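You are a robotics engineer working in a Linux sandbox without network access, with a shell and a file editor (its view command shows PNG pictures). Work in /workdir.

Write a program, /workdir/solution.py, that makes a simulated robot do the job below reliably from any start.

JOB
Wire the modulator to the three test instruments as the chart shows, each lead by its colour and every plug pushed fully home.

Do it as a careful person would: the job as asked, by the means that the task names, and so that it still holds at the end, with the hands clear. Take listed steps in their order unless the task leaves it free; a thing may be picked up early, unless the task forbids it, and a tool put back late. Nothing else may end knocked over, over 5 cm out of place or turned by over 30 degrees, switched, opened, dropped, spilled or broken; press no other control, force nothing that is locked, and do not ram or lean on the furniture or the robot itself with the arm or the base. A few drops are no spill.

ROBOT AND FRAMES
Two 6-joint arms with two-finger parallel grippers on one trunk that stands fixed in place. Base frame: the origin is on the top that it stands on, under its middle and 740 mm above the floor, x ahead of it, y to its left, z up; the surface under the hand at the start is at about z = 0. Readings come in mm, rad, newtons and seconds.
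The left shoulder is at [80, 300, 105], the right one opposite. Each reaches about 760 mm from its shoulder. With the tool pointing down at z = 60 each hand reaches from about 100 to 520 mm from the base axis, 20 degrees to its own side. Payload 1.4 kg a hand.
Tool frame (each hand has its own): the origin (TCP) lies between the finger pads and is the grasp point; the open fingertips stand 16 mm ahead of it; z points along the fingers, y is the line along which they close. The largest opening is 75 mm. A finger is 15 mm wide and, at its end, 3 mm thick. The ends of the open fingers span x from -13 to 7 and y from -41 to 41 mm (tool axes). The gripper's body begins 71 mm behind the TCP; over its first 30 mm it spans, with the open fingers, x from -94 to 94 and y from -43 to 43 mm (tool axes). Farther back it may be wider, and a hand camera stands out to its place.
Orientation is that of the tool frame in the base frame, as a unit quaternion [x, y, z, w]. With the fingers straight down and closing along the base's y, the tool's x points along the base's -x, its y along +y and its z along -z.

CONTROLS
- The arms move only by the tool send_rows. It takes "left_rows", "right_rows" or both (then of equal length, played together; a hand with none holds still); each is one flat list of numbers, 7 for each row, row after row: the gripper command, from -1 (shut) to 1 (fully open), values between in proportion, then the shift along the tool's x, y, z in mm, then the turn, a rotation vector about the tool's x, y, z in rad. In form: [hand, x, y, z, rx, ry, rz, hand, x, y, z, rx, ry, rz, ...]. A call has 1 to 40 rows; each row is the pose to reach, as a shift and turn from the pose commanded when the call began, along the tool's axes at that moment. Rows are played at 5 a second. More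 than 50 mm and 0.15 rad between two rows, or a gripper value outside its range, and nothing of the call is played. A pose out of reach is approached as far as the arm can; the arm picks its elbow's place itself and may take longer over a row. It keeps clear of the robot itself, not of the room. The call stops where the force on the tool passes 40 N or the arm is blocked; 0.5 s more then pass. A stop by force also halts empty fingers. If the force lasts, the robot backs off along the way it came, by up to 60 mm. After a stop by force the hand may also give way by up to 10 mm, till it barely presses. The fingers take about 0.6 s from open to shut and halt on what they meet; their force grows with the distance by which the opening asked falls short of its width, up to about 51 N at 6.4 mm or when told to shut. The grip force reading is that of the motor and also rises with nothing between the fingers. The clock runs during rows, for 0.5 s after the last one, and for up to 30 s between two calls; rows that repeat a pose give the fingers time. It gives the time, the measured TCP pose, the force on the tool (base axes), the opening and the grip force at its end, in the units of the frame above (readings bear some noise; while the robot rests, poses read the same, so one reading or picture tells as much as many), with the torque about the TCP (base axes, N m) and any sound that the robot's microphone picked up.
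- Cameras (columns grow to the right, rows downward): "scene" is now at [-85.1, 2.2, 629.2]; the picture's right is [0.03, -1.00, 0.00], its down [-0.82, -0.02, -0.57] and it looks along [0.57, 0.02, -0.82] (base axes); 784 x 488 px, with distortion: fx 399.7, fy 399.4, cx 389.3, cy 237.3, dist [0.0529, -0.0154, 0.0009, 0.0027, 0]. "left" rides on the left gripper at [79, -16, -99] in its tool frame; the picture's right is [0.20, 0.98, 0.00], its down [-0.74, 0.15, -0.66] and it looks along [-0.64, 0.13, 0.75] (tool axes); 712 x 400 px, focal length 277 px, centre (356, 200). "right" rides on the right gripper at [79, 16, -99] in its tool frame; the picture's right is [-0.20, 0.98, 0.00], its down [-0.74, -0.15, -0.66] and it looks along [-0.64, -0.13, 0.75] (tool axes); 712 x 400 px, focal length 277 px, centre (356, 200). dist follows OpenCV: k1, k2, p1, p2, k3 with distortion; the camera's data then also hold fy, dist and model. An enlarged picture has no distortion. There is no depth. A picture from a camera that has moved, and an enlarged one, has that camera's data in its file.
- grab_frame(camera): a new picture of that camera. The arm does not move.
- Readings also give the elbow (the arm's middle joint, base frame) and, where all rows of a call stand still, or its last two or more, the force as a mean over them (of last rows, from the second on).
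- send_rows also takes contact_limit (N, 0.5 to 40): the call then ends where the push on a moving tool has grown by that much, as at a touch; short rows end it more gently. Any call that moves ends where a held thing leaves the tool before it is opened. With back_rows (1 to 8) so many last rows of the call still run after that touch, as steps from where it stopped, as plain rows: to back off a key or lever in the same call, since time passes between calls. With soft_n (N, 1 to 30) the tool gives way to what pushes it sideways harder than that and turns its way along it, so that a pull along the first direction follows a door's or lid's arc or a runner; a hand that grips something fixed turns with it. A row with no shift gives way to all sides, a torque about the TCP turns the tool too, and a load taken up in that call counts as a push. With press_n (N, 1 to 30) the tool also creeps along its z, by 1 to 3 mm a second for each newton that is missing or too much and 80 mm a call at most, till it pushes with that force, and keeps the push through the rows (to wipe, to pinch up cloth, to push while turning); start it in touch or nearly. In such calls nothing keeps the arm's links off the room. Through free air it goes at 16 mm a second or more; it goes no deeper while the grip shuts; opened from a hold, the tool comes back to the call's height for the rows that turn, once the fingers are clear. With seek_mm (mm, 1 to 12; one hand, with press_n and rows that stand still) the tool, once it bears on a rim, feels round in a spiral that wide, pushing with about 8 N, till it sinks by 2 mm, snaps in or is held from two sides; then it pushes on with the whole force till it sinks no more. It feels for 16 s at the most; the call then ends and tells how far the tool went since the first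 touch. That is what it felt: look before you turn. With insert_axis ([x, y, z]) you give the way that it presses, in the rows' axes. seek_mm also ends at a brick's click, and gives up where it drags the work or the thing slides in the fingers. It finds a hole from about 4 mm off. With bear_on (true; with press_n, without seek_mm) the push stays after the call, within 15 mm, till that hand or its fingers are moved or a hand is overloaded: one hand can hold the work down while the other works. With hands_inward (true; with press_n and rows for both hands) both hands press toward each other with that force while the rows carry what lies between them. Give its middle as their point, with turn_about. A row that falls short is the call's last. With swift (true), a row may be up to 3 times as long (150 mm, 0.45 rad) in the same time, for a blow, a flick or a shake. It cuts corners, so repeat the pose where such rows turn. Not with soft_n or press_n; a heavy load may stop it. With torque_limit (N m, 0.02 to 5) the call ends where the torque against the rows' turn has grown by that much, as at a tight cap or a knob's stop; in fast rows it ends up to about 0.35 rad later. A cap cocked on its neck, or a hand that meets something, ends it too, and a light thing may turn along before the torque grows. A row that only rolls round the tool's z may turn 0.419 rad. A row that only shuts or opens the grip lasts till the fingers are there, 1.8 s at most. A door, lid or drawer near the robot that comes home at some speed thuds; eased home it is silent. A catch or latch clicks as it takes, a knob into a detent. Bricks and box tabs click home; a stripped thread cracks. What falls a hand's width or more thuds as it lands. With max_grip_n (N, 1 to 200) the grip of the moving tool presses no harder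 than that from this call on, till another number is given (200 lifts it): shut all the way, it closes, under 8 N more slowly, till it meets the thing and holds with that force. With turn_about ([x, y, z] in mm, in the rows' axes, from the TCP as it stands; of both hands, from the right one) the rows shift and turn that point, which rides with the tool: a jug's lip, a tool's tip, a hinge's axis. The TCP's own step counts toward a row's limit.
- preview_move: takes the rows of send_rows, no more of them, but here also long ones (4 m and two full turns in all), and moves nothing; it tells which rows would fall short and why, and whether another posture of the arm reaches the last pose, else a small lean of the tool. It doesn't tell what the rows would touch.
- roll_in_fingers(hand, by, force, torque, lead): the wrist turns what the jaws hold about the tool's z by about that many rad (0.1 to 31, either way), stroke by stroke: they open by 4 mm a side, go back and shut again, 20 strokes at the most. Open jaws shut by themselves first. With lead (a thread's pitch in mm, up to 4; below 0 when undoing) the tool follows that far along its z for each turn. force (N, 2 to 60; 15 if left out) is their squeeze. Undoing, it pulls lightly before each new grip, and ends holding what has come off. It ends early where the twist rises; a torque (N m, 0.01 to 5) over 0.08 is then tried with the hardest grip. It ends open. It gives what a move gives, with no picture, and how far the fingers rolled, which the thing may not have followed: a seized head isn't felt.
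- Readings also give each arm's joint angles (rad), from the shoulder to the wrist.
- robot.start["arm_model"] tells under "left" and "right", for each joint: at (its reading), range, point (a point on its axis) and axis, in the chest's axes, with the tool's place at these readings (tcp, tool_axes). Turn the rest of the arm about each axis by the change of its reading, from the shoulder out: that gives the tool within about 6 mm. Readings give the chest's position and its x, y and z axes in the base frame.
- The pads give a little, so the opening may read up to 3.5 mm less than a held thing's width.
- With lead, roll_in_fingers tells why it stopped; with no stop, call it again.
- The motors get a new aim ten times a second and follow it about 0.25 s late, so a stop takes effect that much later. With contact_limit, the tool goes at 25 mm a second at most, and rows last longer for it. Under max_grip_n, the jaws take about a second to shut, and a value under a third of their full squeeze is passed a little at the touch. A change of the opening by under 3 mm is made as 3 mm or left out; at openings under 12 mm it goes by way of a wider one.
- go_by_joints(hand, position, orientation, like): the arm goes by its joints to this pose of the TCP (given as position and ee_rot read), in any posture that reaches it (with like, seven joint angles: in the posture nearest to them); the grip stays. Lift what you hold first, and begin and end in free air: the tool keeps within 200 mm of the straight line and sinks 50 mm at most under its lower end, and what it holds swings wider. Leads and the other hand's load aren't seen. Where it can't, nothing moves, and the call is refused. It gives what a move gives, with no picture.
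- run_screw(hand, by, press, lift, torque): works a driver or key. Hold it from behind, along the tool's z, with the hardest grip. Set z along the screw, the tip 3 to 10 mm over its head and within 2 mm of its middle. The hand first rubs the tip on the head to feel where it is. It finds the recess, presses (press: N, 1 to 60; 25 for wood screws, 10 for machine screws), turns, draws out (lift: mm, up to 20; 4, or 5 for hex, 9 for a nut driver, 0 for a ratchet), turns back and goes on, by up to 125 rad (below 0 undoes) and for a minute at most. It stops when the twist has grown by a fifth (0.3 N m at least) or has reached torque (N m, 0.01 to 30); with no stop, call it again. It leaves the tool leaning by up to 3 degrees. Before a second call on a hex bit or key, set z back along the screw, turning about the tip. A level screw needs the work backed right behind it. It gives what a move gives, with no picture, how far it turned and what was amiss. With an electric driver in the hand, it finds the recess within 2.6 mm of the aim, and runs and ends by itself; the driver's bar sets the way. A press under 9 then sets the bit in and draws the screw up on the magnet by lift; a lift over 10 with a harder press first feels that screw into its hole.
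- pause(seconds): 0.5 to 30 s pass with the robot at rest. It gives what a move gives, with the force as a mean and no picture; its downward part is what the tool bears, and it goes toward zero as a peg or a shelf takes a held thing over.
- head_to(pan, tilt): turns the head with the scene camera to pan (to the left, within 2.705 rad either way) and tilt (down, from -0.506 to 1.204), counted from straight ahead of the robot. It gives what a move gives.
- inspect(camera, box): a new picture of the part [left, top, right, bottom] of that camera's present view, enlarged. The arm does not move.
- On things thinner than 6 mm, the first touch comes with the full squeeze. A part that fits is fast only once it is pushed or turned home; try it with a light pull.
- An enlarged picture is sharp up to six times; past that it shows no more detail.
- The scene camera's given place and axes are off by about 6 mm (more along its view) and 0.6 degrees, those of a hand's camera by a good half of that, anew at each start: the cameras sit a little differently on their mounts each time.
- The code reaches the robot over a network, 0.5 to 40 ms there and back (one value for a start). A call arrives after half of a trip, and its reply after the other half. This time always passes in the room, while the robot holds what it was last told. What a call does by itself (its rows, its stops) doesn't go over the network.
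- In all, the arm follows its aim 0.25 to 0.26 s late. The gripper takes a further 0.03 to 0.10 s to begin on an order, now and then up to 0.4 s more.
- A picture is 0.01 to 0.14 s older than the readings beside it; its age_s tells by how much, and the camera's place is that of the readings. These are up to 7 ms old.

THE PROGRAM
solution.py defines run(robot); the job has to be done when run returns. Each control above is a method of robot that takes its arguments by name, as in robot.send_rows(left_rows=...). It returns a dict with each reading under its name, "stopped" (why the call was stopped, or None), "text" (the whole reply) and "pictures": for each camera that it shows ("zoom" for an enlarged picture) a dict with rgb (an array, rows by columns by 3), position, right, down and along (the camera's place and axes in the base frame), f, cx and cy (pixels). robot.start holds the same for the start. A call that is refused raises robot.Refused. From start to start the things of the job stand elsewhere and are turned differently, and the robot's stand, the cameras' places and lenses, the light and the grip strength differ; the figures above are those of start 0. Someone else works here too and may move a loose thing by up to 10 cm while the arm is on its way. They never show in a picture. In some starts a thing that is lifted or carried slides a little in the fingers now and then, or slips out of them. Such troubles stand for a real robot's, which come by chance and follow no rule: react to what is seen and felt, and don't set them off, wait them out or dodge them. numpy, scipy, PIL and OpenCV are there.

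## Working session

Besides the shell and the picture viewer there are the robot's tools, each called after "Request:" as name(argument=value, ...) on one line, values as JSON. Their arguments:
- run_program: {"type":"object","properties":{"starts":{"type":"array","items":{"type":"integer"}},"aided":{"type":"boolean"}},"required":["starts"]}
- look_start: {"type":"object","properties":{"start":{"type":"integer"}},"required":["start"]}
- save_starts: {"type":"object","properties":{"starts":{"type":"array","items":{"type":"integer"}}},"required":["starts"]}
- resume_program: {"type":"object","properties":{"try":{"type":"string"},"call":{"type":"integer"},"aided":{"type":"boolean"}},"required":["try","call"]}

Start 0 reads:
t: 0.0
left_position: [399.0, 297.5, 131.8]
left_ee_rot: [-0.002, 1.0, -0.002, 0.002]
left_contact_force: [0.0, -0.3, 0.1]
left_moment: [0.01, -0.04, 0.05]
left_grip_width: 75.0
left_grasp_force: 0.0
left_joint angles: [0.003, 0.435, 0.0, 1.265, 1.436, 1.567, 0.01]
left_elbow: [191.0, 299.0, 344.3]
right_position: [398.9, -297.6, 130.9]
right_ee_rot: [0.004, 1.0, 0.003, 0.002]
right_contact_force: [0.1, 1.0, -0.2]
right_moment: [0.02, -0.02, -0.04]
right_grip_width: 75.0
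right_grasp_force: 0.0
right_joint angles: [0.003, 0.433, 0.0, 1.271, 1.433, 1.566, 0.009]
right_elbow: [191.1, -300.0, 344.9]
chest position: [0.0, -0.1, 104.9]
chest axes: [[1.0, 0.0, 0.0], [0.0, 1.0, 0.0], [0.0, 0.0, 1.0]]
head pan, tilt: [0.03, 0.969]
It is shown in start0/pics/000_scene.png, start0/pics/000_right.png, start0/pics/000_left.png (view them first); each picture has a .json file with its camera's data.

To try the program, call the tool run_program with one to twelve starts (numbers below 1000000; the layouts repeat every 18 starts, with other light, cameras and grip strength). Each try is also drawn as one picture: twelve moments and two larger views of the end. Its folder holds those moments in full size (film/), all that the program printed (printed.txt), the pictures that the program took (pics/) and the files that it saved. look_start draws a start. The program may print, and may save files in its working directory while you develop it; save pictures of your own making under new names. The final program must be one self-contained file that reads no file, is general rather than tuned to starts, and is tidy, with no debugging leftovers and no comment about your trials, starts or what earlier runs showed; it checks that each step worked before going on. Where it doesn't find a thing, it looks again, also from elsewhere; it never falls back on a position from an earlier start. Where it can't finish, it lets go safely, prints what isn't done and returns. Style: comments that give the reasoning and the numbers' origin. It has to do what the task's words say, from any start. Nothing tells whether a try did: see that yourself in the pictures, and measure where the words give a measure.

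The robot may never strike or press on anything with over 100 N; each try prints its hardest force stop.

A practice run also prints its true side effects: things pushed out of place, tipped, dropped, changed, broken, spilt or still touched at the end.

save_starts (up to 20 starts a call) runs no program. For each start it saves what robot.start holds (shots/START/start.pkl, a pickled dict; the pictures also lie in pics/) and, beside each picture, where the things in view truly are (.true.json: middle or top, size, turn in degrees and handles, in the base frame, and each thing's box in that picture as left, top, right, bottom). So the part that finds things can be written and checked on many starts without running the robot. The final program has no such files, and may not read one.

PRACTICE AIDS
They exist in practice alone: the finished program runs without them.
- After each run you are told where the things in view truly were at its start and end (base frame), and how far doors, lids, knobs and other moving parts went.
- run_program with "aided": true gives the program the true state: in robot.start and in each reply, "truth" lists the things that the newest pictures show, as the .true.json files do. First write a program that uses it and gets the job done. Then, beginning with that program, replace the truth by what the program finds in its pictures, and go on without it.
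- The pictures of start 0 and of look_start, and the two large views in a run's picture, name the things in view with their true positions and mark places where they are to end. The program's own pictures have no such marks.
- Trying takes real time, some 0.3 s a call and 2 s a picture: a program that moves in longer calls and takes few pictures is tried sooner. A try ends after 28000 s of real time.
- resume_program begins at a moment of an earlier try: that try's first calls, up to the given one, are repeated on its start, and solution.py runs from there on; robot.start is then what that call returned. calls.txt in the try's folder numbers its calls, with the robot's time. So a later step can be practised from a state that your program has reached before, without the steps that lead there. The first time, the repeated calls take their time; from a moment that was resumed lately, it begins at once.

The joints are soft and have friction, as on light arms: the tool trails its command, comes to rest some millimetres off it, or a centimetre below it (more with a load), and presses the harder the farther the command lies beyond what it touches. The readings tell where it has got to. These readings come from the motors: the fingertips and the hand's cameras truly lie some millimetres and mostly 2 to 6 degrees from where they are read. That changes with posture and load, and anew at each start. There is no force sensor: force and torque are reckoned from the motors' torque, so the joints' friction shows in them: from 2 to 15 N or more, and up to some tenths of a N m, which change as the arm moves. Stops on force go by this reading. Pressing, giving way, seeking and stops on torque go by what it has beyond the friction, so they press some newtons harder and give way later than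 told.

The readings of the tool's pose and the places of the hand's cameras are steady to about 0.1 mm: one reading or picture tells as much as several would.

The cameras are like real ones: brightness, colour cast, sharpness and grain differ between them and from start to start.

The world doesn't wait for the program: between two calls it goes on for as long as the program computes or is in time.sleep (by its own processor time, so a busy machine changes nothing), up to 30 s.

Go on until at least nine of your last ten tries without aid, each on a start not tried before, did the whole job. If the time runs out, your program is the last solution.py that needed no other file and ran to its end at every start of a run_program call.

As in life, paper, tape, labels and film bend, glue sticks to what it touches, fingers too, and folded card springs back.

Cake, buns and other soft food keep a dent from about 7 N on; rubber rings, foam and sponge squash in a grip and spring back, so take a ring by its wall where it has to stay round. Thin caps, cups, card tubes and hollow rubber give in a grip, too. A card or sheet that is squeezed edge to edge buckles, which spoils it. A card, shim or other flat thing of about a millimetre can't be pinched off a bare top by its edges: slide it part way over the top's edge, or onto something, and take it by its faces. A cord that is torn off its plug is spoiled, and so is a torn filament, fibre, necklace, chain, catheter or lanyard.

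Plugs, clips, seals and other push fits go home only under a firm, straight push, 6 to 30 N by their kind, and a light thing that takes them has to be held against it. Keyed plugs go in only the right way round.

```bash
cd /workdir; ls -laR . | head -50; cat start0/pics/*.json; nproc; free -g; python3 -c "import cv2, scipy, numpy; print(cv2.__version__, scipy.__version__, numpy.__version__)"; pip list 2>/dev/null
```

```text
.:
total 16
drwxr-xr-x  4 agent agent 4096 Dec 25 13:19 .
drwxr-xr-x 22 root  root  4096 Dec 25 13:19 ..
drwxr-xr-x  2 agent agent 4096 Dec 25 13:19 pics
drwxr-xr-x  3 agent agent 4096 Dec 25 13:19 start0

./pics:
total 8
drwxr-xr-x 2 agent agent 4096 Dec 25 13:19 .
drwxr-xr-x 4 agent agent 4096 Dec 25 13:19 ..

./start0:
total 12
drwxr-xr-x 3 agent agent 4096 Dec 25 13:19 .
drwxr-xr-x 4 agent agent 4096 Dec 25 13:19 ..
drwxr-xr-x 2 agent agent 4096 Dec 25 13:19 pics

./start0/pics:
total 1296
drwxr-xr-x 2 agent agent   4096 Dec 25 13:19 .
drwxr-xr-x 3 agent agent   4096 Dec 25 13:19 ..
-rw-r--r-- 1 agent agent    195 Jan  1  1970 000_left.json
-rw-r--r-- 1 agent agent 470123 Jan  1  1970 000_left.png
-rw-r--r-- 1 agent agent    197 Jan  1  1970 000_right.json
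-rw-r--r-- 1 agent agent 376275 Jan  1  1970 000_right.png
-rw-r--r-- 1 agent agent    269 Jan  1  1970 000_scene.json
-rw-r--r-- 1 agent agent 455839 Jan  1  1970 000_scene.png
{"position": [320.3, 281.3, 230.9], "right": [-0.2076, 0.9782, -0.0042], "down": [0.7355, 0.1589, 0.6587], "along": [0.645, 0.1336, -0.7524], "f": 276.7, "cx": 356.0, "cy": 200.0, "age_s": 0.018}{"position": [319.7, -280.7, 229.1], "right": [0.2097, 0.9777, 0.0062], "down": [0.7343, -0.1617, 0.6593], "along": [0.6457, -0.1337, -0.7519], "f": 276.7, "cx": 356.0, "cy": 200.0, "age_s": 0.032}{"position": [-85.1, 2.2, 629.2], "right": [0.0291, -0.9996, 0.0], "down": [-0.8233, -0.024, -0.567], "along": [0.5668, 0.0165, -0.8237], "f": 399.7, "cx": 389.3, "cy": 237.3, "fy": 399.4, "dist": [0.0529, -0.0154, 0.0009, 0.0027, 0], "model": "radial", "age_s": 0.019}2
               total        used        free      shared  buff/cache   available
Mem:               3           0           3           0           0           3
Swap:              0           0           0
4.12.0 1.16.1 2.3.5
```

View /workdir/start0/pics/000_scene.png

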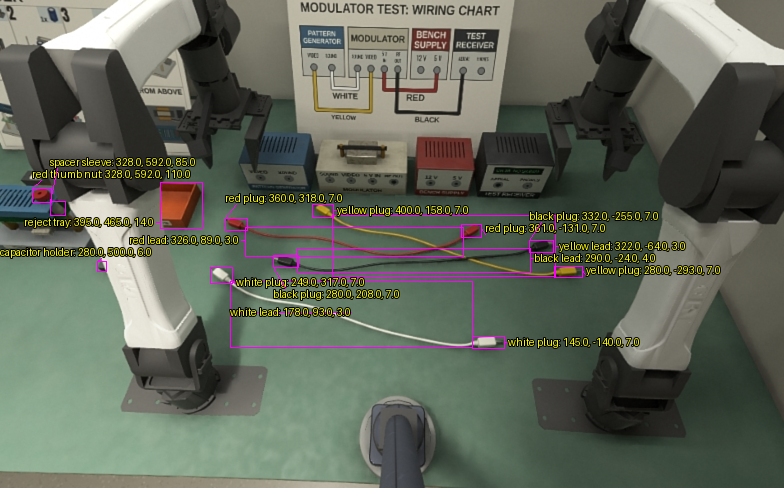

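View /workdir/start0/pics/000_right.png

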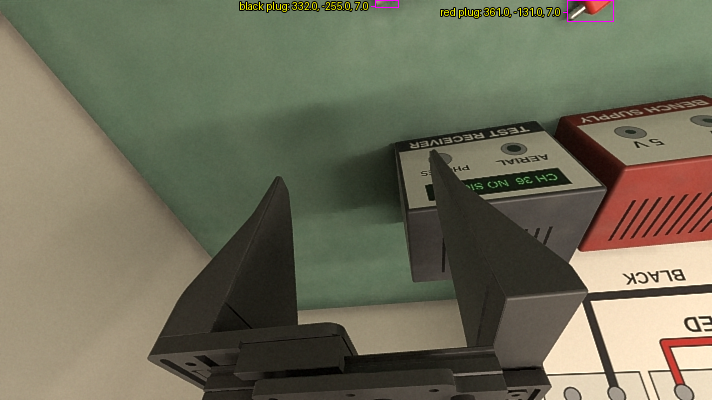

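View /workdir/start0/pics/000_left.png

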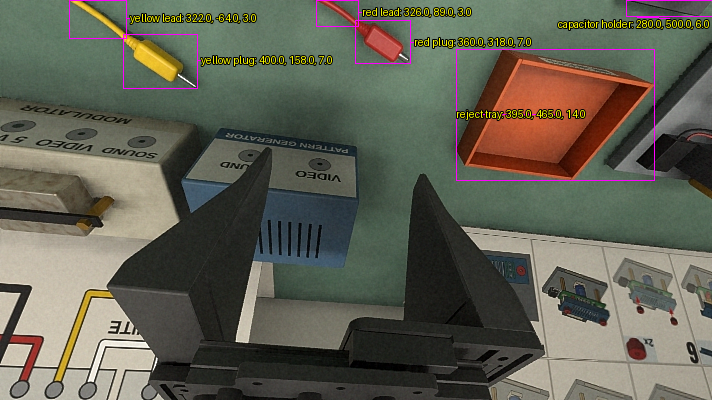

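Request:
save_starts(starts=[0,1,2,3,4,5,6,7,8,9,10,11,12,13,14,15,16,17])

```text
shots/0: start.pkl, pics/000_scene.true.json, pics/000_right.true.json, pics/000_left.true.json
shots/1: start.pkl, pics/000_scene.true.json, pics/000_right.true.json, pics/000_left.true.json
shots/2: start.pkl, pics/000_scene.true.json, pics/000_right.true.json, pics/000_left.true.json
shots/3: start.pkl, pics/000_scene.true.json, pics/000_right.true.json, pics/000_left.true.json
shots/4: start.pkl, pics/000_scene.true.json, pics/000_right.true.json, pics/000_left.true.json
shots/5: start.pkl, pics/000_scene.true.json, pics/000_right.true.json, pics/000_left.true.json
shots/6: start.pkl, pics/000_scene.true.json, pics/000_right.true.json, pics/000_left.true.json
shots/7: start.pkl, pics/000_scene.true.json, pics/000_right.true.json, pics/000_left.true.json
shots/8: start.pkl, pics/000_scene.true.json, pics/000_right.true.json, pics/000_left.true.json
shots/9: start.pkl, pics/000_scene.true.json, pics/000_right.true.json, pics/000_left.true.json
shots/10: start.pkl, pics/000_scene.true.json, pics/000_right.true.json, pics/000_left.true.json
shots/11: start.pkl, pics/000_scene.true.json, pics/000_right.true.json, pics/000_left.true.json
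shots/12: start.pkl, pics/000_scene.true.json, pics/000_right.true.json, pics/000_left.true.json
shots/13: start.pkl, pics/000_scene.true.json, pics/000_right.true.json, pics/000_left.true.json
shots/14: start.pkl, pics/000_scene.true.json, pics/000_right.true.json, pics/000_left.true.json
shots/15: start.pkl, pics/000_scene.true.json, pics/000_right.true.json, pics/000_left.true.json
shots/16: start.pkl, pics/000_scene.true.json, pics/000_right.true.json, pics/000_left.true.json
shots/17: start.pkl, pics/000_scene.true.json, pics/000_right.true.json, pics/000_left.true.json
```

Request:
look_start(start=1)

```text
t: 0.0
left_position: [398.7, 297.3, 131.9]
left_ee_rot: [-0.002, 1.0, -0.003, 0.002]
left_contact_force: [-0.2, -1.0, -1.1]
left_moment: [0.0, -0.01, -0.01]
left_grip_width: 75.0
left_grasp_force: 0.0
left_joint angles: [0.005, 0.435, 0.0, 1.265, 1.438, 1.566, 0.009]
left_elbow: [191.0, 299.0, 345.0]
right_position: [397.9, -297.3, 131.1]
right_ee_rot: [0.002, 1.0, 0.002, 0.0]
right_contact_force: [-1.1, -0.2, 0.2]
right_moment: [-0.03, 0.01, -0.01]
right_grip_width: 75.0
right_grasp_force: 0.1
right_joint angles: [0.005, 0.435, 0.0, 1.271, 1.436, 1.566, 0.009]
right_elbow: [190.9, -299.0, 345.2]
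chest position: [-0.0, 0.1, 104.9]
chest axes: [[1.0, 0.0, 0.0], [0.0, 1.0, 0.0], [0.0, 0.0, 1.0]]
head pan, tilt: [0.093, 0.941]
pictures: runs/002_start1/pics/000_scene.png, runs/002_start1/pics/000_right.png, runs/002_start1/pics/000_left.png
```

```bash
cd /workdir; ls shots/0 shots/0/pics; cat shots/0/pics/000_scene.true.json; python3 -c "
import pickle
s=pickle.load(open('shots/0/start.pkl','rb'))
for k,v in s.items():
    if k=='pictures':
        for c,p in v.items(): print(c,{a:(b if a!='rgb' else b.shape) for a,b in p.items()})
    else: print(k,repr(v))
"
python3 -c "
from PIL import Image
for j in range(3):
    W=Image.new('RGB',(784*2,488*3))
    for i in range(6):
        W.paste(Image.open(f'shots/{j*6+i}/pics/000_scene.png'),((i%2)*784,(i//2)*488))
    W.save(f'pics/m{j}.png')
"
```

```text
shots/0:
pics
start.pkl

shots/0/pics:
000_left.json
000_left.png
000_left.true.json
000_right.json
000_right.png
000_right.true.json
000_scene.json
000_scene.png
000_scene.true.json
{"time_s": 0.0, "things": [{"name": "yellow lead", "centre": [322.0, -64.0, 3.0], "corners": [[276.0, -269.0, 7.0], [276.0, -269.0, 7.0], [386.0, 138.0, 7.0], [386.0, 138.0, 7.0]], "top_z": 7.0, "box": [332, 215, 555, 276]}, {"name": "yellow plug", "centre": [400.0, 158.0, 7.0], "size": [14.0, 14.0, 51.0], "yaw": -34.0, "tilt": 90, "foot_top_z": [0.0, 14.0], "box": [312, 204, 333, 217]}, {"name": "yellow plug", "centre": [280.0, -293.0, 7.0], "size": [14.0, 14.0, 51.0], "yaw": -172.0, "tilt": 90, "foot_top_z": [0.0, 14.0], "box": [554, 266, 582, 277]}, {"name": "white lead", "centre": [178.0, 93.0, 3.0], "corners": [[142.0, -116.0, 7.0], [142.0, -116.0, 7.0], [236.0, 296.0, 7.0], [236.0, 296.0, 7.0]], "top_z": 7.0, "box": [230, 281, 472, 347]}, {"name": "white plug", "centre": [249.0, 317.0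, 7.0], "size": [14.0, 14.0, 51.0], "yaw": -33.0, "tilt": 90, "foot_top_z": [0.0, 14.0], "box": [210, 267, 232, 283]}, {"name": "white plug", "centre": [145.0, -140.0, 7.0], "size": [14.0, 14.0, 51.0], "yaw": -173.0, "tilt": 90, "foot_top_z": [0.0, 14.0], "box": [472, 336, 504, 348]}, {"name": "red lead", "centre": [326.0, 89.0, 3.0], "corners": [[352.0, 298.0, 7.0], [344.0, -110.0, 7.0], [347.0, -113.0, 8.0], [352.0, 298.0, 7.0]], "top_z": 8.0, "box": [245, 227, 463, 256]}, {"name": "red plug", "centre": [360.0, 318.0, 7.0], "size": [14.0, 14.0, 46.0], "yaw": -22.0, "tilt": 90, "foot_top_z": [0.0, 14.0], "box": [225, 218, 247, 230]}, {"name": "red plug", "centre": [361.0, -131.0, 7.0], "size": [14.0, 14.0, 46.0], "yaw": -143.0, "tilt": 88, "foot_top_z": [0.0, 15.0], "box": [461, 224, 481, 237]}, {"name": "black lead", "centre": [290.0, -24.0, 4.0], "corners": [[274.0, 186.0, 7.0], [324.0, -234.0, 7.0], [324.0, -234.0, 7.0], [274.0, 186.0, 7.0]], "top_z": 7.0, "box": [297, 248, 530, 272]}, {"name": "black plug", "centre": [280.0, 208.0, 7.0], "size": [14.0, 14.0, 46.0], "yaw": -14.0, "tilt": 90, "foot_top_z": [0.0, 14.0], "box": [273, 255, 298, 267]}, {"name": "black plug", "centre": [332.0, -255.0, 7.0], "size": [14.0, 14.0, 46.0], "yaw": -159.0, "tilt": 90, "foot_top_z": [0.0, 14.0], "box": [529, 240, 553, 252]}, {"name": "reject tray", "centre": [395.0, 465.0, 14.0], "size": [110.0, 90.0, 28.0], "yaw": -90.0, "tilt": 0, "foot_top_z": [0.0, 28.0], "box": [160, 182, 202, 228]}, {"name": "capacitor holder", "centre": [280.0, 500.0, 6.0], "size": [56.0, 56.0, 12.0], "yaw": -90.0, "tilt": 0, "foot_top_z": [0.0, 12.0], "box": [97, 261, 106, 271]}, {"name": "red thumb nut", "centre": [328.0, 592.0, 110.0], "size": [22.0, 22.0, 14.0], "yaw": -90.0, "tilt": 0, "foot_top_z": [103.0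, 117.0], "box": [32, 188, 51, 202]}, {"name": "spacer sleeve", "centre": [328.0, 592.0, 85.0], "size": [15.0, 15.0, 32.0], "yaw": -90.0, "tilt": 0, "foot_top_z": [69.0, 101.0], "box": [50, 201, 65, 215]}]}stopped None
text 't: 0.0\nleft_position: [399.0, 297.5, 131.8]\nleft_ee_rot: [-0.002, 1.0, -0.002, 0.002]\nleft_contact_force: [0.0, -0.3, 0.1]\nleft_moment: [0.01, -0.04, 0.05]\nleft_grip_width: 75.0\nleft_grasp_force: 0.0\nleft_joint angles: [0.003, 0.435, 0.0, 1.265, 1.436, 1.567, 0.01]\nleft_elbow: [191.0, 299.0, 344.3]\nright_position: [398.9, -297.6, 130.9]\nright_ee_rot: [0.004, 1.0, 0.003, 0.002]\nright_contact_force: [0.1, 1.0, -0.2]\nright_moment: [0.02, -0.02, -0.04]\nright_grip_width: 75.0\nright_grasp_force: 0.0\nright_joint angles: [0.003, 0.433, 0.0, 1.271, 1.433, 1.566, 0.009]\nright_elbow: [191.1, -300.0, 344.9]\nchest position: [0.0, -0.1, 104.9]\nchest axes: [[1.0, 0.0, 0.0], [0.0, 1.0, 0.0], [0.0, 0.0, 1.0]]\nhead pan, tilt: [0.03, 0.969]'
t 0.0
left_position [399.0, 297.5, 131.8]
left_ee_rot [-0.002, 1.0, -0.002, 0.002]
left_contact_force [0.0, -0.3, 0.1]
left_moment [0.01, -0.04, 0.05]
left_grip_width 75.0
left_grasp_force 0.0
left_joint angles [0.003, 0.435, 0.0, 1.265, 1.436, 1.567, 0.01]
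left_elbow [191.0, 299.0, 344.3]
right_position [398.9, -297.6, 130.9]
right_ee_rot [0.004, 1.0, 0.003, 0.002]
right_contact_force [0.1, 1.0, -0.2]
right_moment [0.02, -0.02, -0.04]
right_grip_width 75.0
right_grasp_force 0.0
right_joint angles [0.003, 0.433, 0.0, 1.271, 1.433, 1.566, 0.009]
right_elbow [191.1, -300.0, 344.9]
chest position [0.0, -0.1, 104.9]
chest axes [[1.0, 0.0, 0.0], [0.0, 1.0, 0.0], [0.0, 0.0, 1.0]]
head pan, tilt [0.03, 0.969]
scene {'position': array([-85.1,   2.2, 629.2]), 'right': array([ 0.0291, -0.9996,  0.    ]), 'down': array([-0.8233, -0.024 , -0.567 ]), 'along': array([ 0.5668,  0.0165, -0.8237]), 'f': 399.7, 'cx': 389.3, 'cy': 237.3, 'fy': 399.4, 'dist': array([ 0.0529, -0.0154,  0.0009,  0.0027,  0.    ]), 'model': 'radial', 'age_s': 0.019, 'rgb': (488, 784, 3)}
right {'position': array([ 319.7, -280.7,  229.1]), 'right': array([0.2097, 0.9777, 0.0062]), 'down': array([ 0.7343, -0.1617,  0.6593]), 'along': array([ 0.6457, -0.1337, -0.7519]), 'f': 276.7, 'cx': 356.0, 'cy': 200.0, 'age_s': 0.032, 'rgb': (400, 712, 3)}
left {'position': array([320.3, 281.3, 230.9]), 'right': array([-0.2076,  0.9782, -0.0042]), 'down': array([0.7355, 0.1589, 0.6587]), 'along': array([ 0.645 ,  0.1336, -0.7524]), 'f': 276.7, 'cx': 356.0, 'cy': 200.0, 'age_s': 0.018, 'rgb': (400, 712, 3)}
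arm_model {'left': {'at': [0.00419, 0.43511, 0.0, 1.26571, 1.43693, 1.56661, 0.00977], 'range': [[-2.58309, 3.01942], [-1.53589, 2.05949], [0.0, 0.0], [0.03491, 3.05433], [-1.53589, 1.53589], [0.03491, 3.10669], [-2.05949, 2.05949]], 'point': [[60.0, 300.0, -40.9], [80.0, 299.9, 0.0], [80.0, 299.9, 0.0], [191.3, 299.4, 239.4], [442.0, 298.4, 267.2], [481.8, 298.2, 193.3], [442.4, 298.2, 157.9]], 'axis': [[0.0, 0.0, -1.0], [0.0042, 1.0, 0.0], [0.0, 0.0, 0.0], [0.0042, 1.0, 0.0], [0.0042, 1.0, 0.0], [1.0, -0.0042, 0.0039], [-0.0039, 0.0043, 1.0]], 'slides': [False, False, False, False, False, False, False], 'tcp': [398.9, 297.4, 26.7], 'tool_axes': [[-1.0, -0.0056, -0.0039], [-0.0056, 1.0, -0.0043], [0.0039, -0.0043, -1.0]]}, 'right': {'at': [0.00332, 0.43354, 0.0, 1.27095, 1.43222, 1.56573, 0.0096], 'range': [[-2.58309, 3.01942], [-1.53589, 2.05949], [0.0, 0.0], [0.03491, 3.05433], [-1.53589, 1.53589], [0.03491, 3.10669], [-2.05949, 2.05949]], 'point': [[60.0, -300.0, -40.9], [80.0, -299.9, 0.0], [80.0, -299.9, 0.0], [190.9, -299.5, 239.6], [441.7, -298.7, 266.4], [481.6, -298.6, 192.6], [442.3, -298.5, 157.1]], 'axis': [[0.0, 0.0, 1.0], [-0.0033, 1.0, 0.0], [0.0, 0.0, 0.0], [-0.0033, 1.0, 0.0], [-0.0033, 1.0, 0.0], [-1.0, -0.0033, -0.0049], [0.0048, 0.005, -1.0]], 'slides': [False, False, False, False, False, False, False], 'tcp': [398.9, -297.6, 25.9], 'tool_axes': [[-1.0, 0.0062, -0.0048], [0.0062, 1.0, 0.005], [0.0048, 0.005, -1.0]]}}
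```

View /workdir/pics/m0.png

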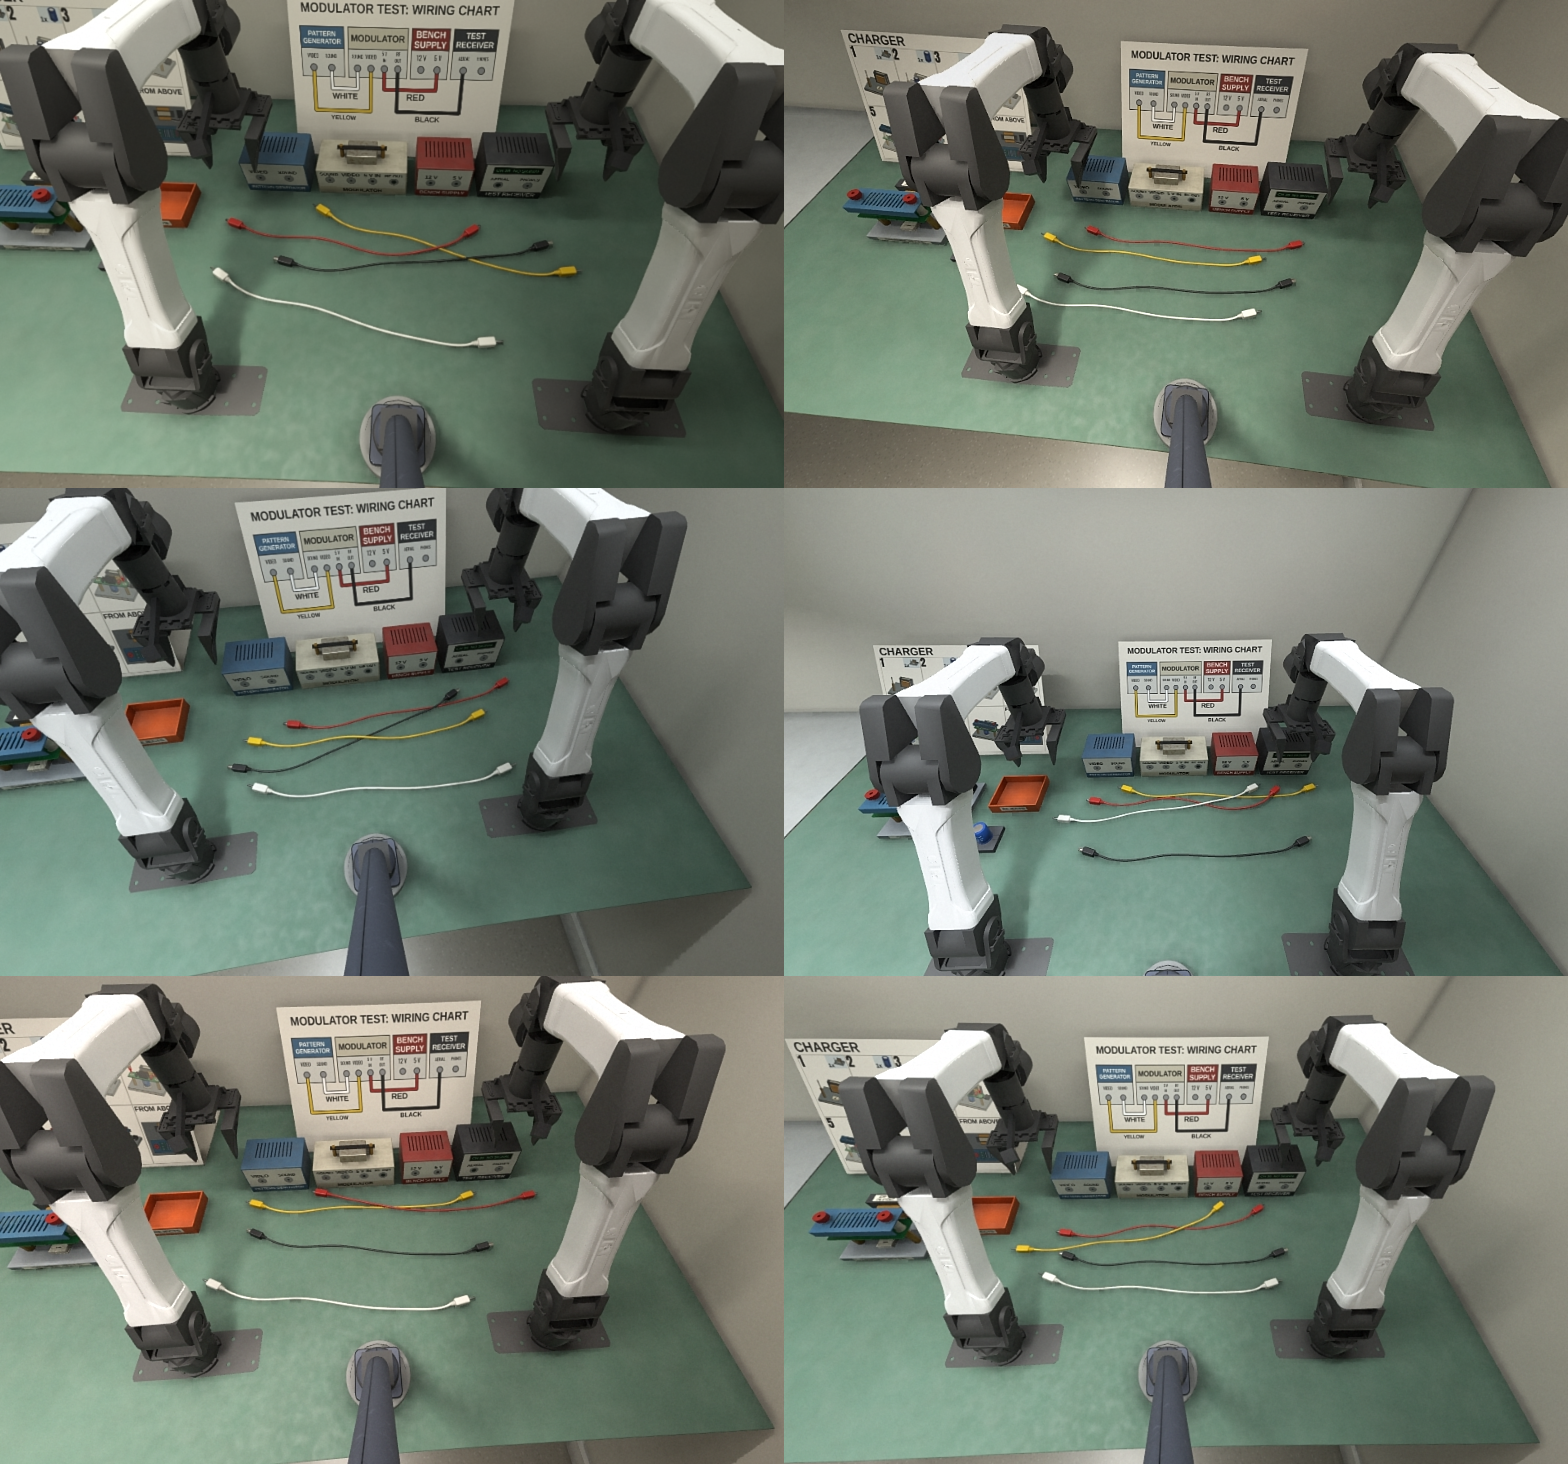

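View /workdir/pics/m1.png

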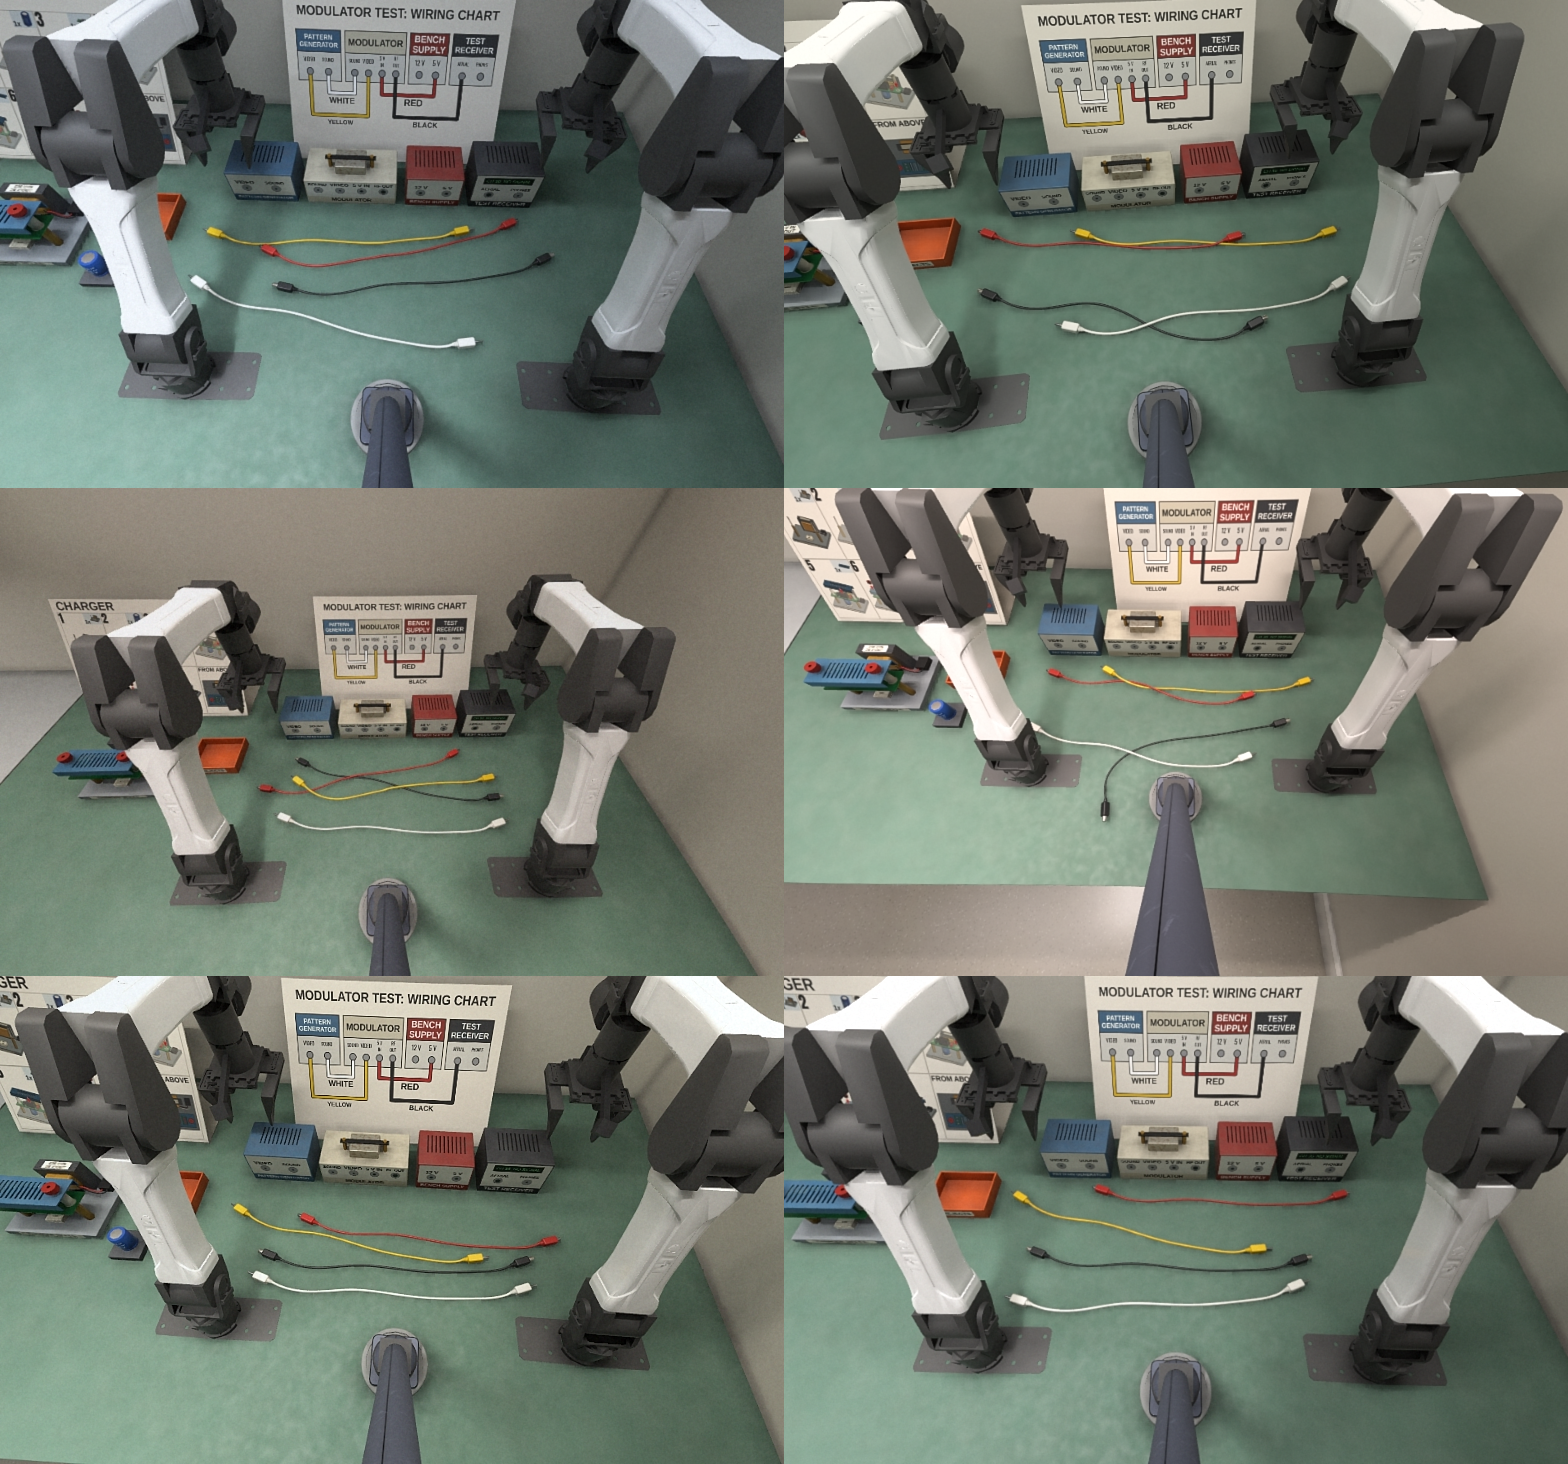

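View /workdir/pics/m2.png

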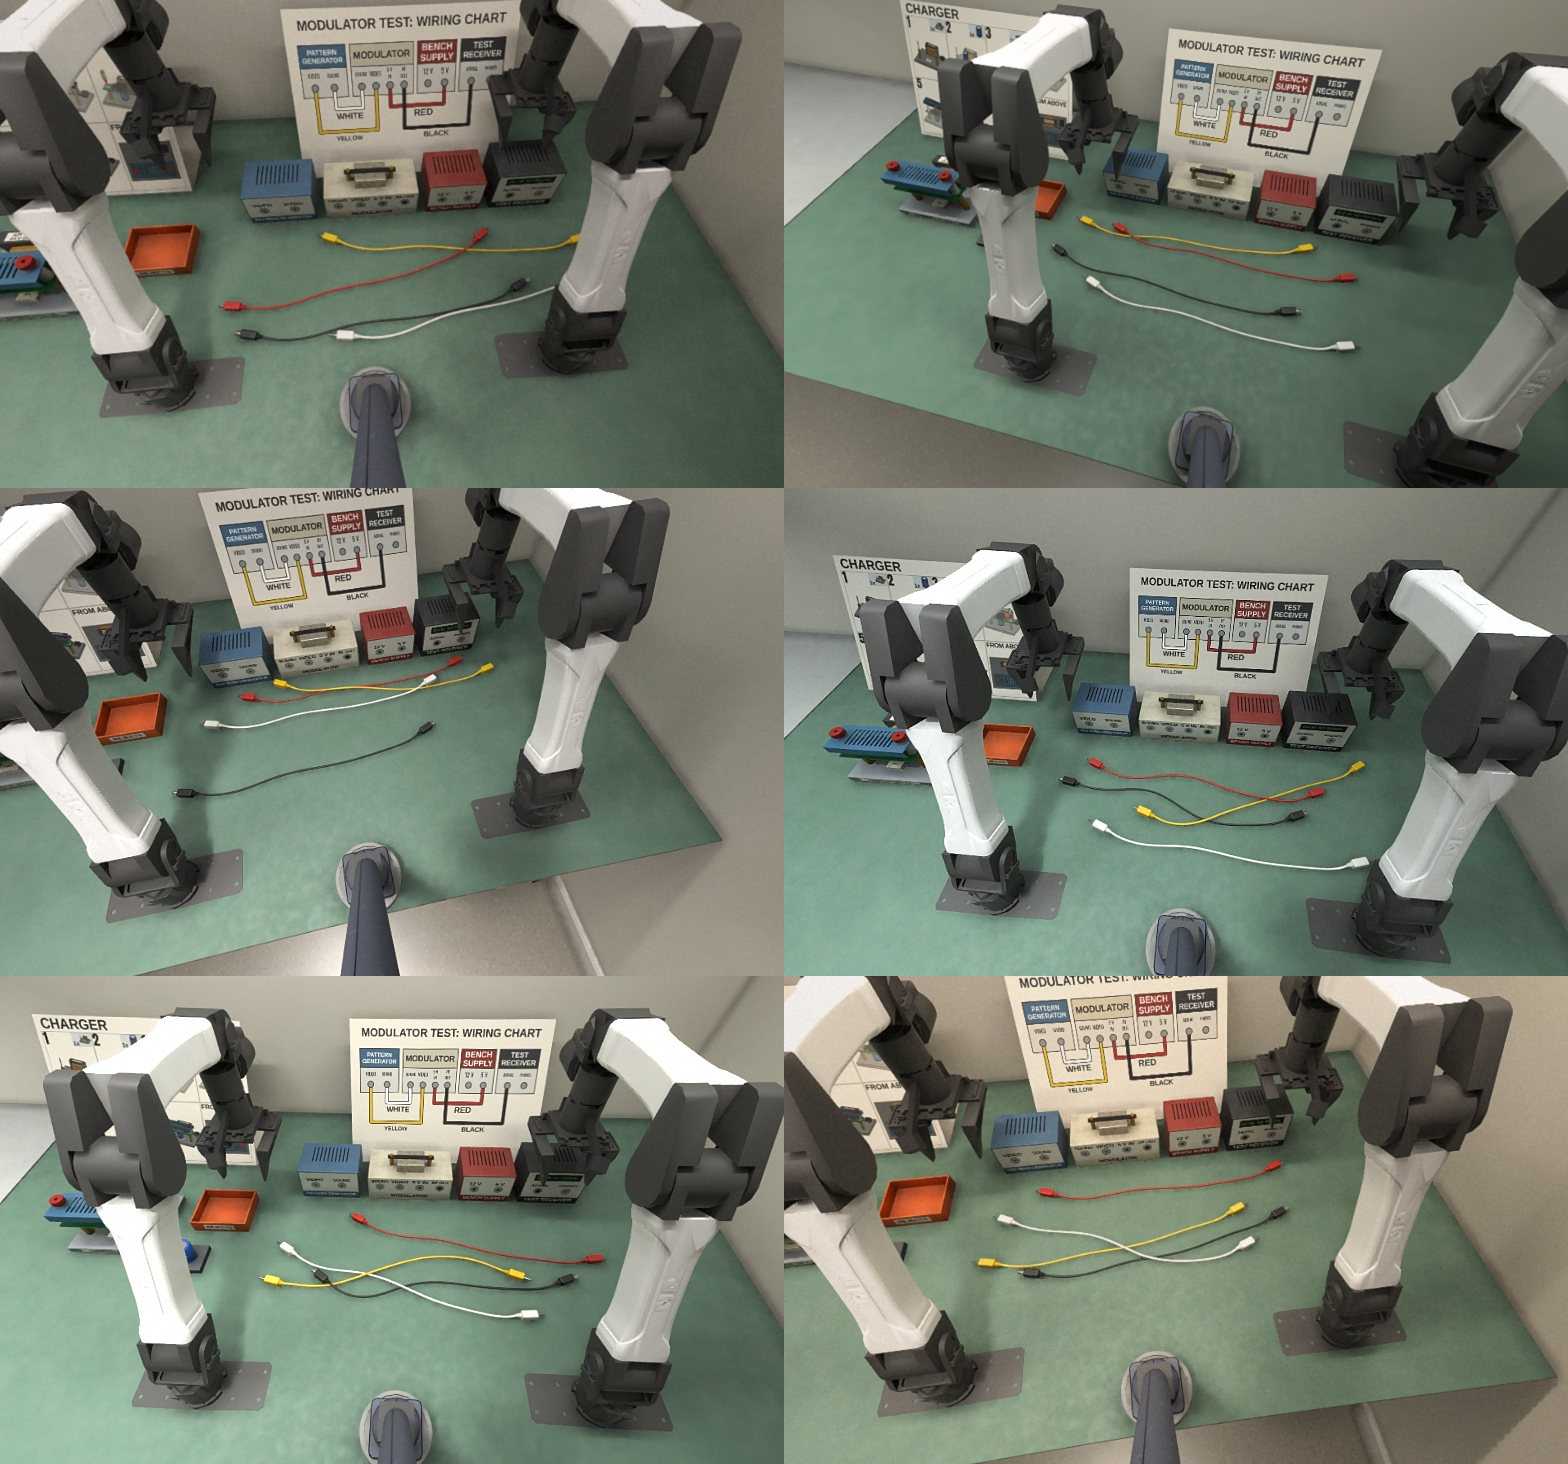

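```bash
cd /workdir; python3 -c "
import json,pickle
import numpy as np
for i in range(18):
    s=pickle.load(open(f'shots/{i}/start.pkl','rb'))
    T={}
    for c in ['scene','left','right']:
        for t in json.load(open(f'shots/{i}/pics/000_{c}.true.json'))['things']:
            T[(t['name'],tuple(t['centre']))]=t
    p=s['pictures']['scene']
    print(i,p['position'],p['f'],p['rgb'].shape[:2],s['head pan, tilt'], 'hand', s['pictures']['left']['f'],s['pictures']['left']['rgb'].shape[:2], [(t['centre'][:2],t['yaw']) for t in T.values() if 'tray' in t['name']])
    print('   ',' '.join(f\"{t['name'][0]}({t['centre'][0]:.0f},{t['centre'][1]:.0f},{t['centre'][2]:.0f};{t['yaw']:.0f})\" for t in T.values() if 'plug' in t['name']))
"
cat > solution.py <<'E'
import numpy as np
def run(robot):
    r=robot.inspect(camera='scene',box=[230,120,400,215])
    r=robot.inspect(camera='scene',box=[400,120,570,215])
    r=robot.inspect(camera='scene',box=[290,0,520,130])
    r=robot.inspect(camera='left',box=[110,20,230,100])
    r=robot.inspect(camera='left',box=[320,5,440,85])
    r=robot.inspect(camera='right',box=[470,110,590,190])
    print(r['text']); print({k:v for k,v in r['pictures']['zoom'].items() if k!='rgb'}, r['pictures']['zoom']['rgb'].shape, r.keys())
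    print([m for m in dir(robot) if not m.startswith('_')])
E
```

```text
0 [-85.1   2.2 629.2] 399.7 (488, 784) [0.03, 0.969] hand 276.7 (400, 712) [([395.0, 465.0], -90.0)]
    y(400,158,7;-34) y(280,-293,7;-172) w(249,317,7;-33) w(145,-140,7;-173) r(360,318,7;-22) r(361,-131,7;-143) b(280,208,7;-14) b(332,-255,7;-159)
1 [-83.6   7.1 631.3] 332.6 (488, 784) [0.093, 0.941] hand 276.7 (400, 712) [([395.0, 465.0], -90.0)]
    y(332,337,7;-22) y(317,-131,7;-162) w(197,354,7;-21) w(191,-114,7;-161) r(361,243,7;-19) r(366,-221,7;-159) b(232,273,7;-16) b(265,-189,7;-156)
2 [-89.6  -9.2 625. ] 350.1 (488, 784) [-0.129, 1.026] hand 276.7 (400, 712) [([345.0, 415.0], -90.0)]
    y(275,216,7;-17) y(276,-251,7;-160) w(173,200,7;-23) w(148,-268,7;-163) r(305,137,7;-14) r(350,-325,7;-155) b(220,239,7;-15) b(334,-206,7;-148)
3 [-72.1  -2.3 648.2] 305.1 (488, 784) [-0.026, 0.735] hand 276.7 (400, 712) [([395.0, 365.0], -90.0)]
    y(406,106,7;-20) y(404,-363,7;-160) w(325,244,7;-6) w(405,-219,7;-152) r(372,178,7;-11) r(394,-271,9;-138) b(244,169,7;-18) b(261,-294,7;-158)
4 [-86.7  -5.3 627.5] 338.7 (488, 784) [-0.072, 0.99] hand 276.7 (400, 712) [([345.0, 415.0], -90.0)]
    y(362,251,7;-21) y(355,-217,7;-161) w(182,303,7;-28) w(118,-161,7;-168) r(383,109,8;-107) r(346,-351,7;-127) b(286,238,7;-27) b(225,-222,7;-168)
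5 [-84.6  -1.3 629.7] 313.4 (488, 784) [-0.016, 0.96] hand 276.7 (400, 712) [([345.0, 415.0], -90.0)]
    y(258,319,7;-2) y(368,-131,7;-139) w(190,248,7;-23) w(167,-220,7;-163) r(298,232,7;-10) r(357,-224,7;-147) b(238,215,7;-20) b(238,-248,7;-160)
6 [-87.3   2.2 626.7] 395.1 (488, 784) [0.031, 1.002] hand 276.7 (400, 712) [([345.0, 465.0], -90.0)]
    y(316,334,7;-19) y(336,-135,7;-164) w(213,333,7;-31) w(119,-126,7;-172) r(281,225,7;-26) r(356,-225,7;-152) b(207,182,7;-11) b(279,-276,7;-151)
7 [-86.4  -7.8 628.1] 393.3 (488, 784) [-0.106, 0.983] hand 276.7 (400, 712) [([345.0, 415.0], -90.0)]
    y(343,128,7;-25) y(301,-339,7;-165) w(160,143,7;-18) w(195,-322,7;-154) r(360,302,7;-26) r(307,-159,7;-166) b(231,280,7;-29) b(136,-161,7;-158)
8 [-79.4  -1.  636.3] 293.9 (488, 784) [-0.012, 0.876] hand 276.7 (400, 712) [([345.0, 415.0], -90.0)]
    y(271,210,7;-37) y(272,-248,7;-170) w(182,225,7;-22) w(162,-243,7;-163) r(253,280,7;-12) r(344,-173,7;-150) b(324,207,7;-31) b(222,-246,7;-173)
9 [-98.3   0.9 616.5] 303.7 (488, 784) [0.016, 1.152] hand 276.7 (400, 712) [([295.0, 465.0], -90.0)]
    y(304,167,7;-32) y(281,-295,7;-160) w(154,313,7;-26) w(95,-146,7;-158) r(294,293,7;-22) r(242,-162,7;-159) b(-19,138,10;-77) b(174,-225,8;-72)
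10 [-89.3   4.3 624.8] 366.0 (488, 784) [0.059, 1.028] hand 276.7 (400, 712) [([295.0, 465.0], -90.0)]
    y(269,322,7;-29) y(194,-140,7;-169) w(132,249,7;-19) w(142,-219,7;-159) r(257,186,7;-22) r(239,-278,7;-162) b(176,241,7;-18) b(193,-222,7;-158)
11 [-82.3   2.1 620.8] 393.6 (488, 784) [0.028, 0.991] hand 276.7 (400, 712) [([345.0, 415.0], -90.0)]
    y(346,311,7;-33) y(241,-146,7;-173) w(137,265,7;-15) w(174,-202,7;-156) r(366,153,7;-20) r(364,-311,7;-160) b(225,250,7;-20) b(222,-214,7;-161)
12 [-88.   -7.3 626.3] 387.2 (488, 784) [-0.101, 1.007] hand 276.7 (400, 712) [([295.0, 365.0], -90.0)]
    y(301,67,7;-25) y(262,-400,7;-165) w(112,44,7;-8) r(178,229,7;-7) r(285,-221,7;-142) b(126,196,7;-14) b(177,-264,7;-154)
13 [-84.8  17.9 632. ] 370.5 (488, 784) [0.234, 0.932] hand 276.7 (400, 712) [([395.0, 465.0], -90.0)]
    y(363,331,7;-15) y(403,-136,7;-155) w(223,262,7;-21) w(211,-207,7;-162) r(362,252,7;-22) r(351,-212,7;-162) b(278,355,7;-23) b(252,-108,7;-163)
14 [-90.5 -14.5 625. ] 352.4 (488, 784) [-0.204, 1.026] hand 276.7 (400, 712) [([395.0, 415.0], -90.0)]
    y(432,125,7;-28) y(382,-337,7;-164) w(353,264,7;-17) w(376,-204,7;-157) r(407,191,7;-20) r(417,-273,7;-159) b(211,300,7;-14) b(257,-161,7;-155)
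15 [-79.8   5.9 636.1] 350.0 (488, 784) [0.073, 0.878] hand 276.7 (400, 712) [([345.0, 415.0], -90.0)]
    y(218,87,7;-20) y(362,-349,7;-144) w(182,165,7;-23) w(159,-303,7;-163) r(318,203,7;-24) r(290,-252,7;-155) b(271,247,7;-11) b(236,-206,7;-157)
16 [-78.4   2.9 631.7] 381.5 (488, 784) [0.035, 0.897] hand 276.7 (400, 712) [([395.0, 365.0], -90.0)]
    y(238,236,8;-100) y(265,-220,8;-111) w(310,223,7;-32) w(189,-229,7;-176) r(388,87,7;-30) r(308,-370,7;-171) b(249,145,7;-35) b(261,-306,7;-159)
17 [-88.3  -9.9 626.3] 381.3 (488, 784) [-0.138, 1.007] hand 276.7 (400, 712) [([395.0, 415.0], -90.0)]
    y(247,276,7;-13) y(301,-190,7;-157) w(333,252,7;-25) w(224,-191,7;-159) r(387,177,7;-19) r(393,-287,7;-159) b(216,196,7;-14) b(280,-264,7;-157)
```

Request:
run_program(starts=[0], aided=true)

```text
start 0: the program ran to its end; ended at 0 s after 6 calls; force stops 0; side effects: none; picture: runs/003_start0/film.png
truly, at the start (base frame, mm): yellow lead middle [322.0, -64.0, 3.0]; yellow plug middle [400.0, 158.0, 7.0], turned -34.0 degrees; yellow plug middle [280.0, -293.0, 7.0], turned -172.0 degrees; white lead middle [178.0, 93.0, 3.0]; white plug middle [249.0, 317.0, 7.0], turned -33.0 degrees; white plug middle [145.0, -140.0, 7.0], turned -173.0 degrees; red lead middle [326.0, 89.0, 3.0]; red plug middle [360.0, 318.0, 7.0], turned -22.0 degrees; red plug middle [361.0, -131.0, 7.0], turned -143.0 degrees; black lead middle [290.0, -24.0, 4.0]; black plug middle [280.0, 208.0, 7.0], turned -14.0 degrees; black plug middle [332.0, -255.0, 7.0], turned -159.0 degrees; reject tray middle [395.0, 465.0, 14.0], turned -90.0 degrees; capacitor holder middle [280.0, 500.0, 6.0], turned -90.0 degrees; red thumb nut middle [328.0, 592.0, 110.0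], turned -90.0 degrees; spacer sleeve middle [328.0, 592.0, 85.0], turned -90.0 degrees
truly, at the end (base frame, mm): yellow lead middle [322.0, -64.0, 3.0]; yellow plug middle [400.0, 158.0, 7.0], turned -34.0 degrees; yellow plug middle [280.0, -293.0, 7.0], turned -172.0 degrees; white lead middle [178.0, 93.0, 3.0]; white plug middle [249.0, 317.0, 7.0], turned -33.0 degrees; white plug middle [145.0, -140.0, 7.0], turned -173.0 degrees; red lead middle [326.0, 89.0, 3.0]; red plug middle [360.0, 318.0, 7.0], turned -22.0 degrees; red plug middle [361.0, -131.0, 7.0], turned -143.0 degrees; black lead middle [290.0, -24.0, 4.0]; black plug middle [280.0, 208.0, 7.0], turned -14.0 degrees; black plug middle [332.0, -255.0, 7.0], turned -159.0 degrees; reject tray middle [395.0, 465.0, 14.0], turned -90.0 degrees; capacitor holder middle [280.0, 500.0, 6.0], turned -90.0 degrees; red thumb nut middle [328.0, 592.0, 110.0], turned -90.0 degrees; spacer sleeve middle [328.0, 592.0, 85.0], turned -90.0 degrees
5.00 times; it has an f, cx and cy of its own
{'position': array([ 319.7, -280.7,  229.1]), 'right': array([0.2097, 0.9777, 0.0064]), 'down': array([ 0.7342, -0.1618,  0.6594]), 'along': array([ 0.6458, -0.1336, -0.7518]), 'f': 1383.5, 'cx': -514.0, 'cy': 450.0, 'age_s': 0.042} (400, 712, 3) dict_keys(['stopped', 'text', '5.00 times; it has an f, cx and cy of its own', 'truth', 'pictures'])
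['Refused', 'start']
```

```bash
cd /workdir; ls -R runs/003_start0 | head -40; cat runs/003_start0/calls.txt
cat > mont.py <<'E'
import sys
from PIL import Image
def mont(out,files,cols=2,scale=1.0):
    ims=[Image.open(f).convert('RGB') if isinstance(f,str) else Image.fromarray(f) for f in files]
    ims=[i.resize((int(i.width*scale),int(i.height*scale)),Image.LANCZOS) for i in ims]
    w=max(i.width for i in ims);h=max(i.height for i in ims)
    W=Image.new('RGB',(w*min(cols,len(ims)),h*((len(ims)+cols-1)//cols)))
    for k,i in enumerate(ims): W.paste(i,((k%cols)*w,(k//cols)*h))
    W.save(out)
if __name__=='__main__':
    mont('pics/m.png',sys.argv[3:],int(sys.argv[1]),float(sys.argv[2]))
E
python3 mont.py 2 1 runs/003_start0/pics/00[1-6]*.png
```

```text
runs/003_start0:
calls.txt
film
film.png
pics
printed.txt
solution.py

runs/003_start0/film:
00_0s.png
01_0s.png
02_0s.png
03_0s.png
04_0s.png
05_0s.png
06_0s.png
07_0s.png
08_0s.png
09_0s.png
10_0s.png
11_0s.png

runs/003_start0/pics:
000_left.json
000_left.png
000_right.json
000_right.png
000_scene.json
000_scene.png
001_zoom.json
001_zoom.png
002_zoom.json
002_zoom.png
003_zoom.json
003_zoom.png
004_zoom.json
004_zoom.png
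005_zoom.json
005_zoom.png
006_zoom.json
1 0.0 s inspect
2 0.1 s inspect
3 0.1 s inspect
4 0.1 s inspect
5 0.1 s inspect
6 0.1 s inspect
```

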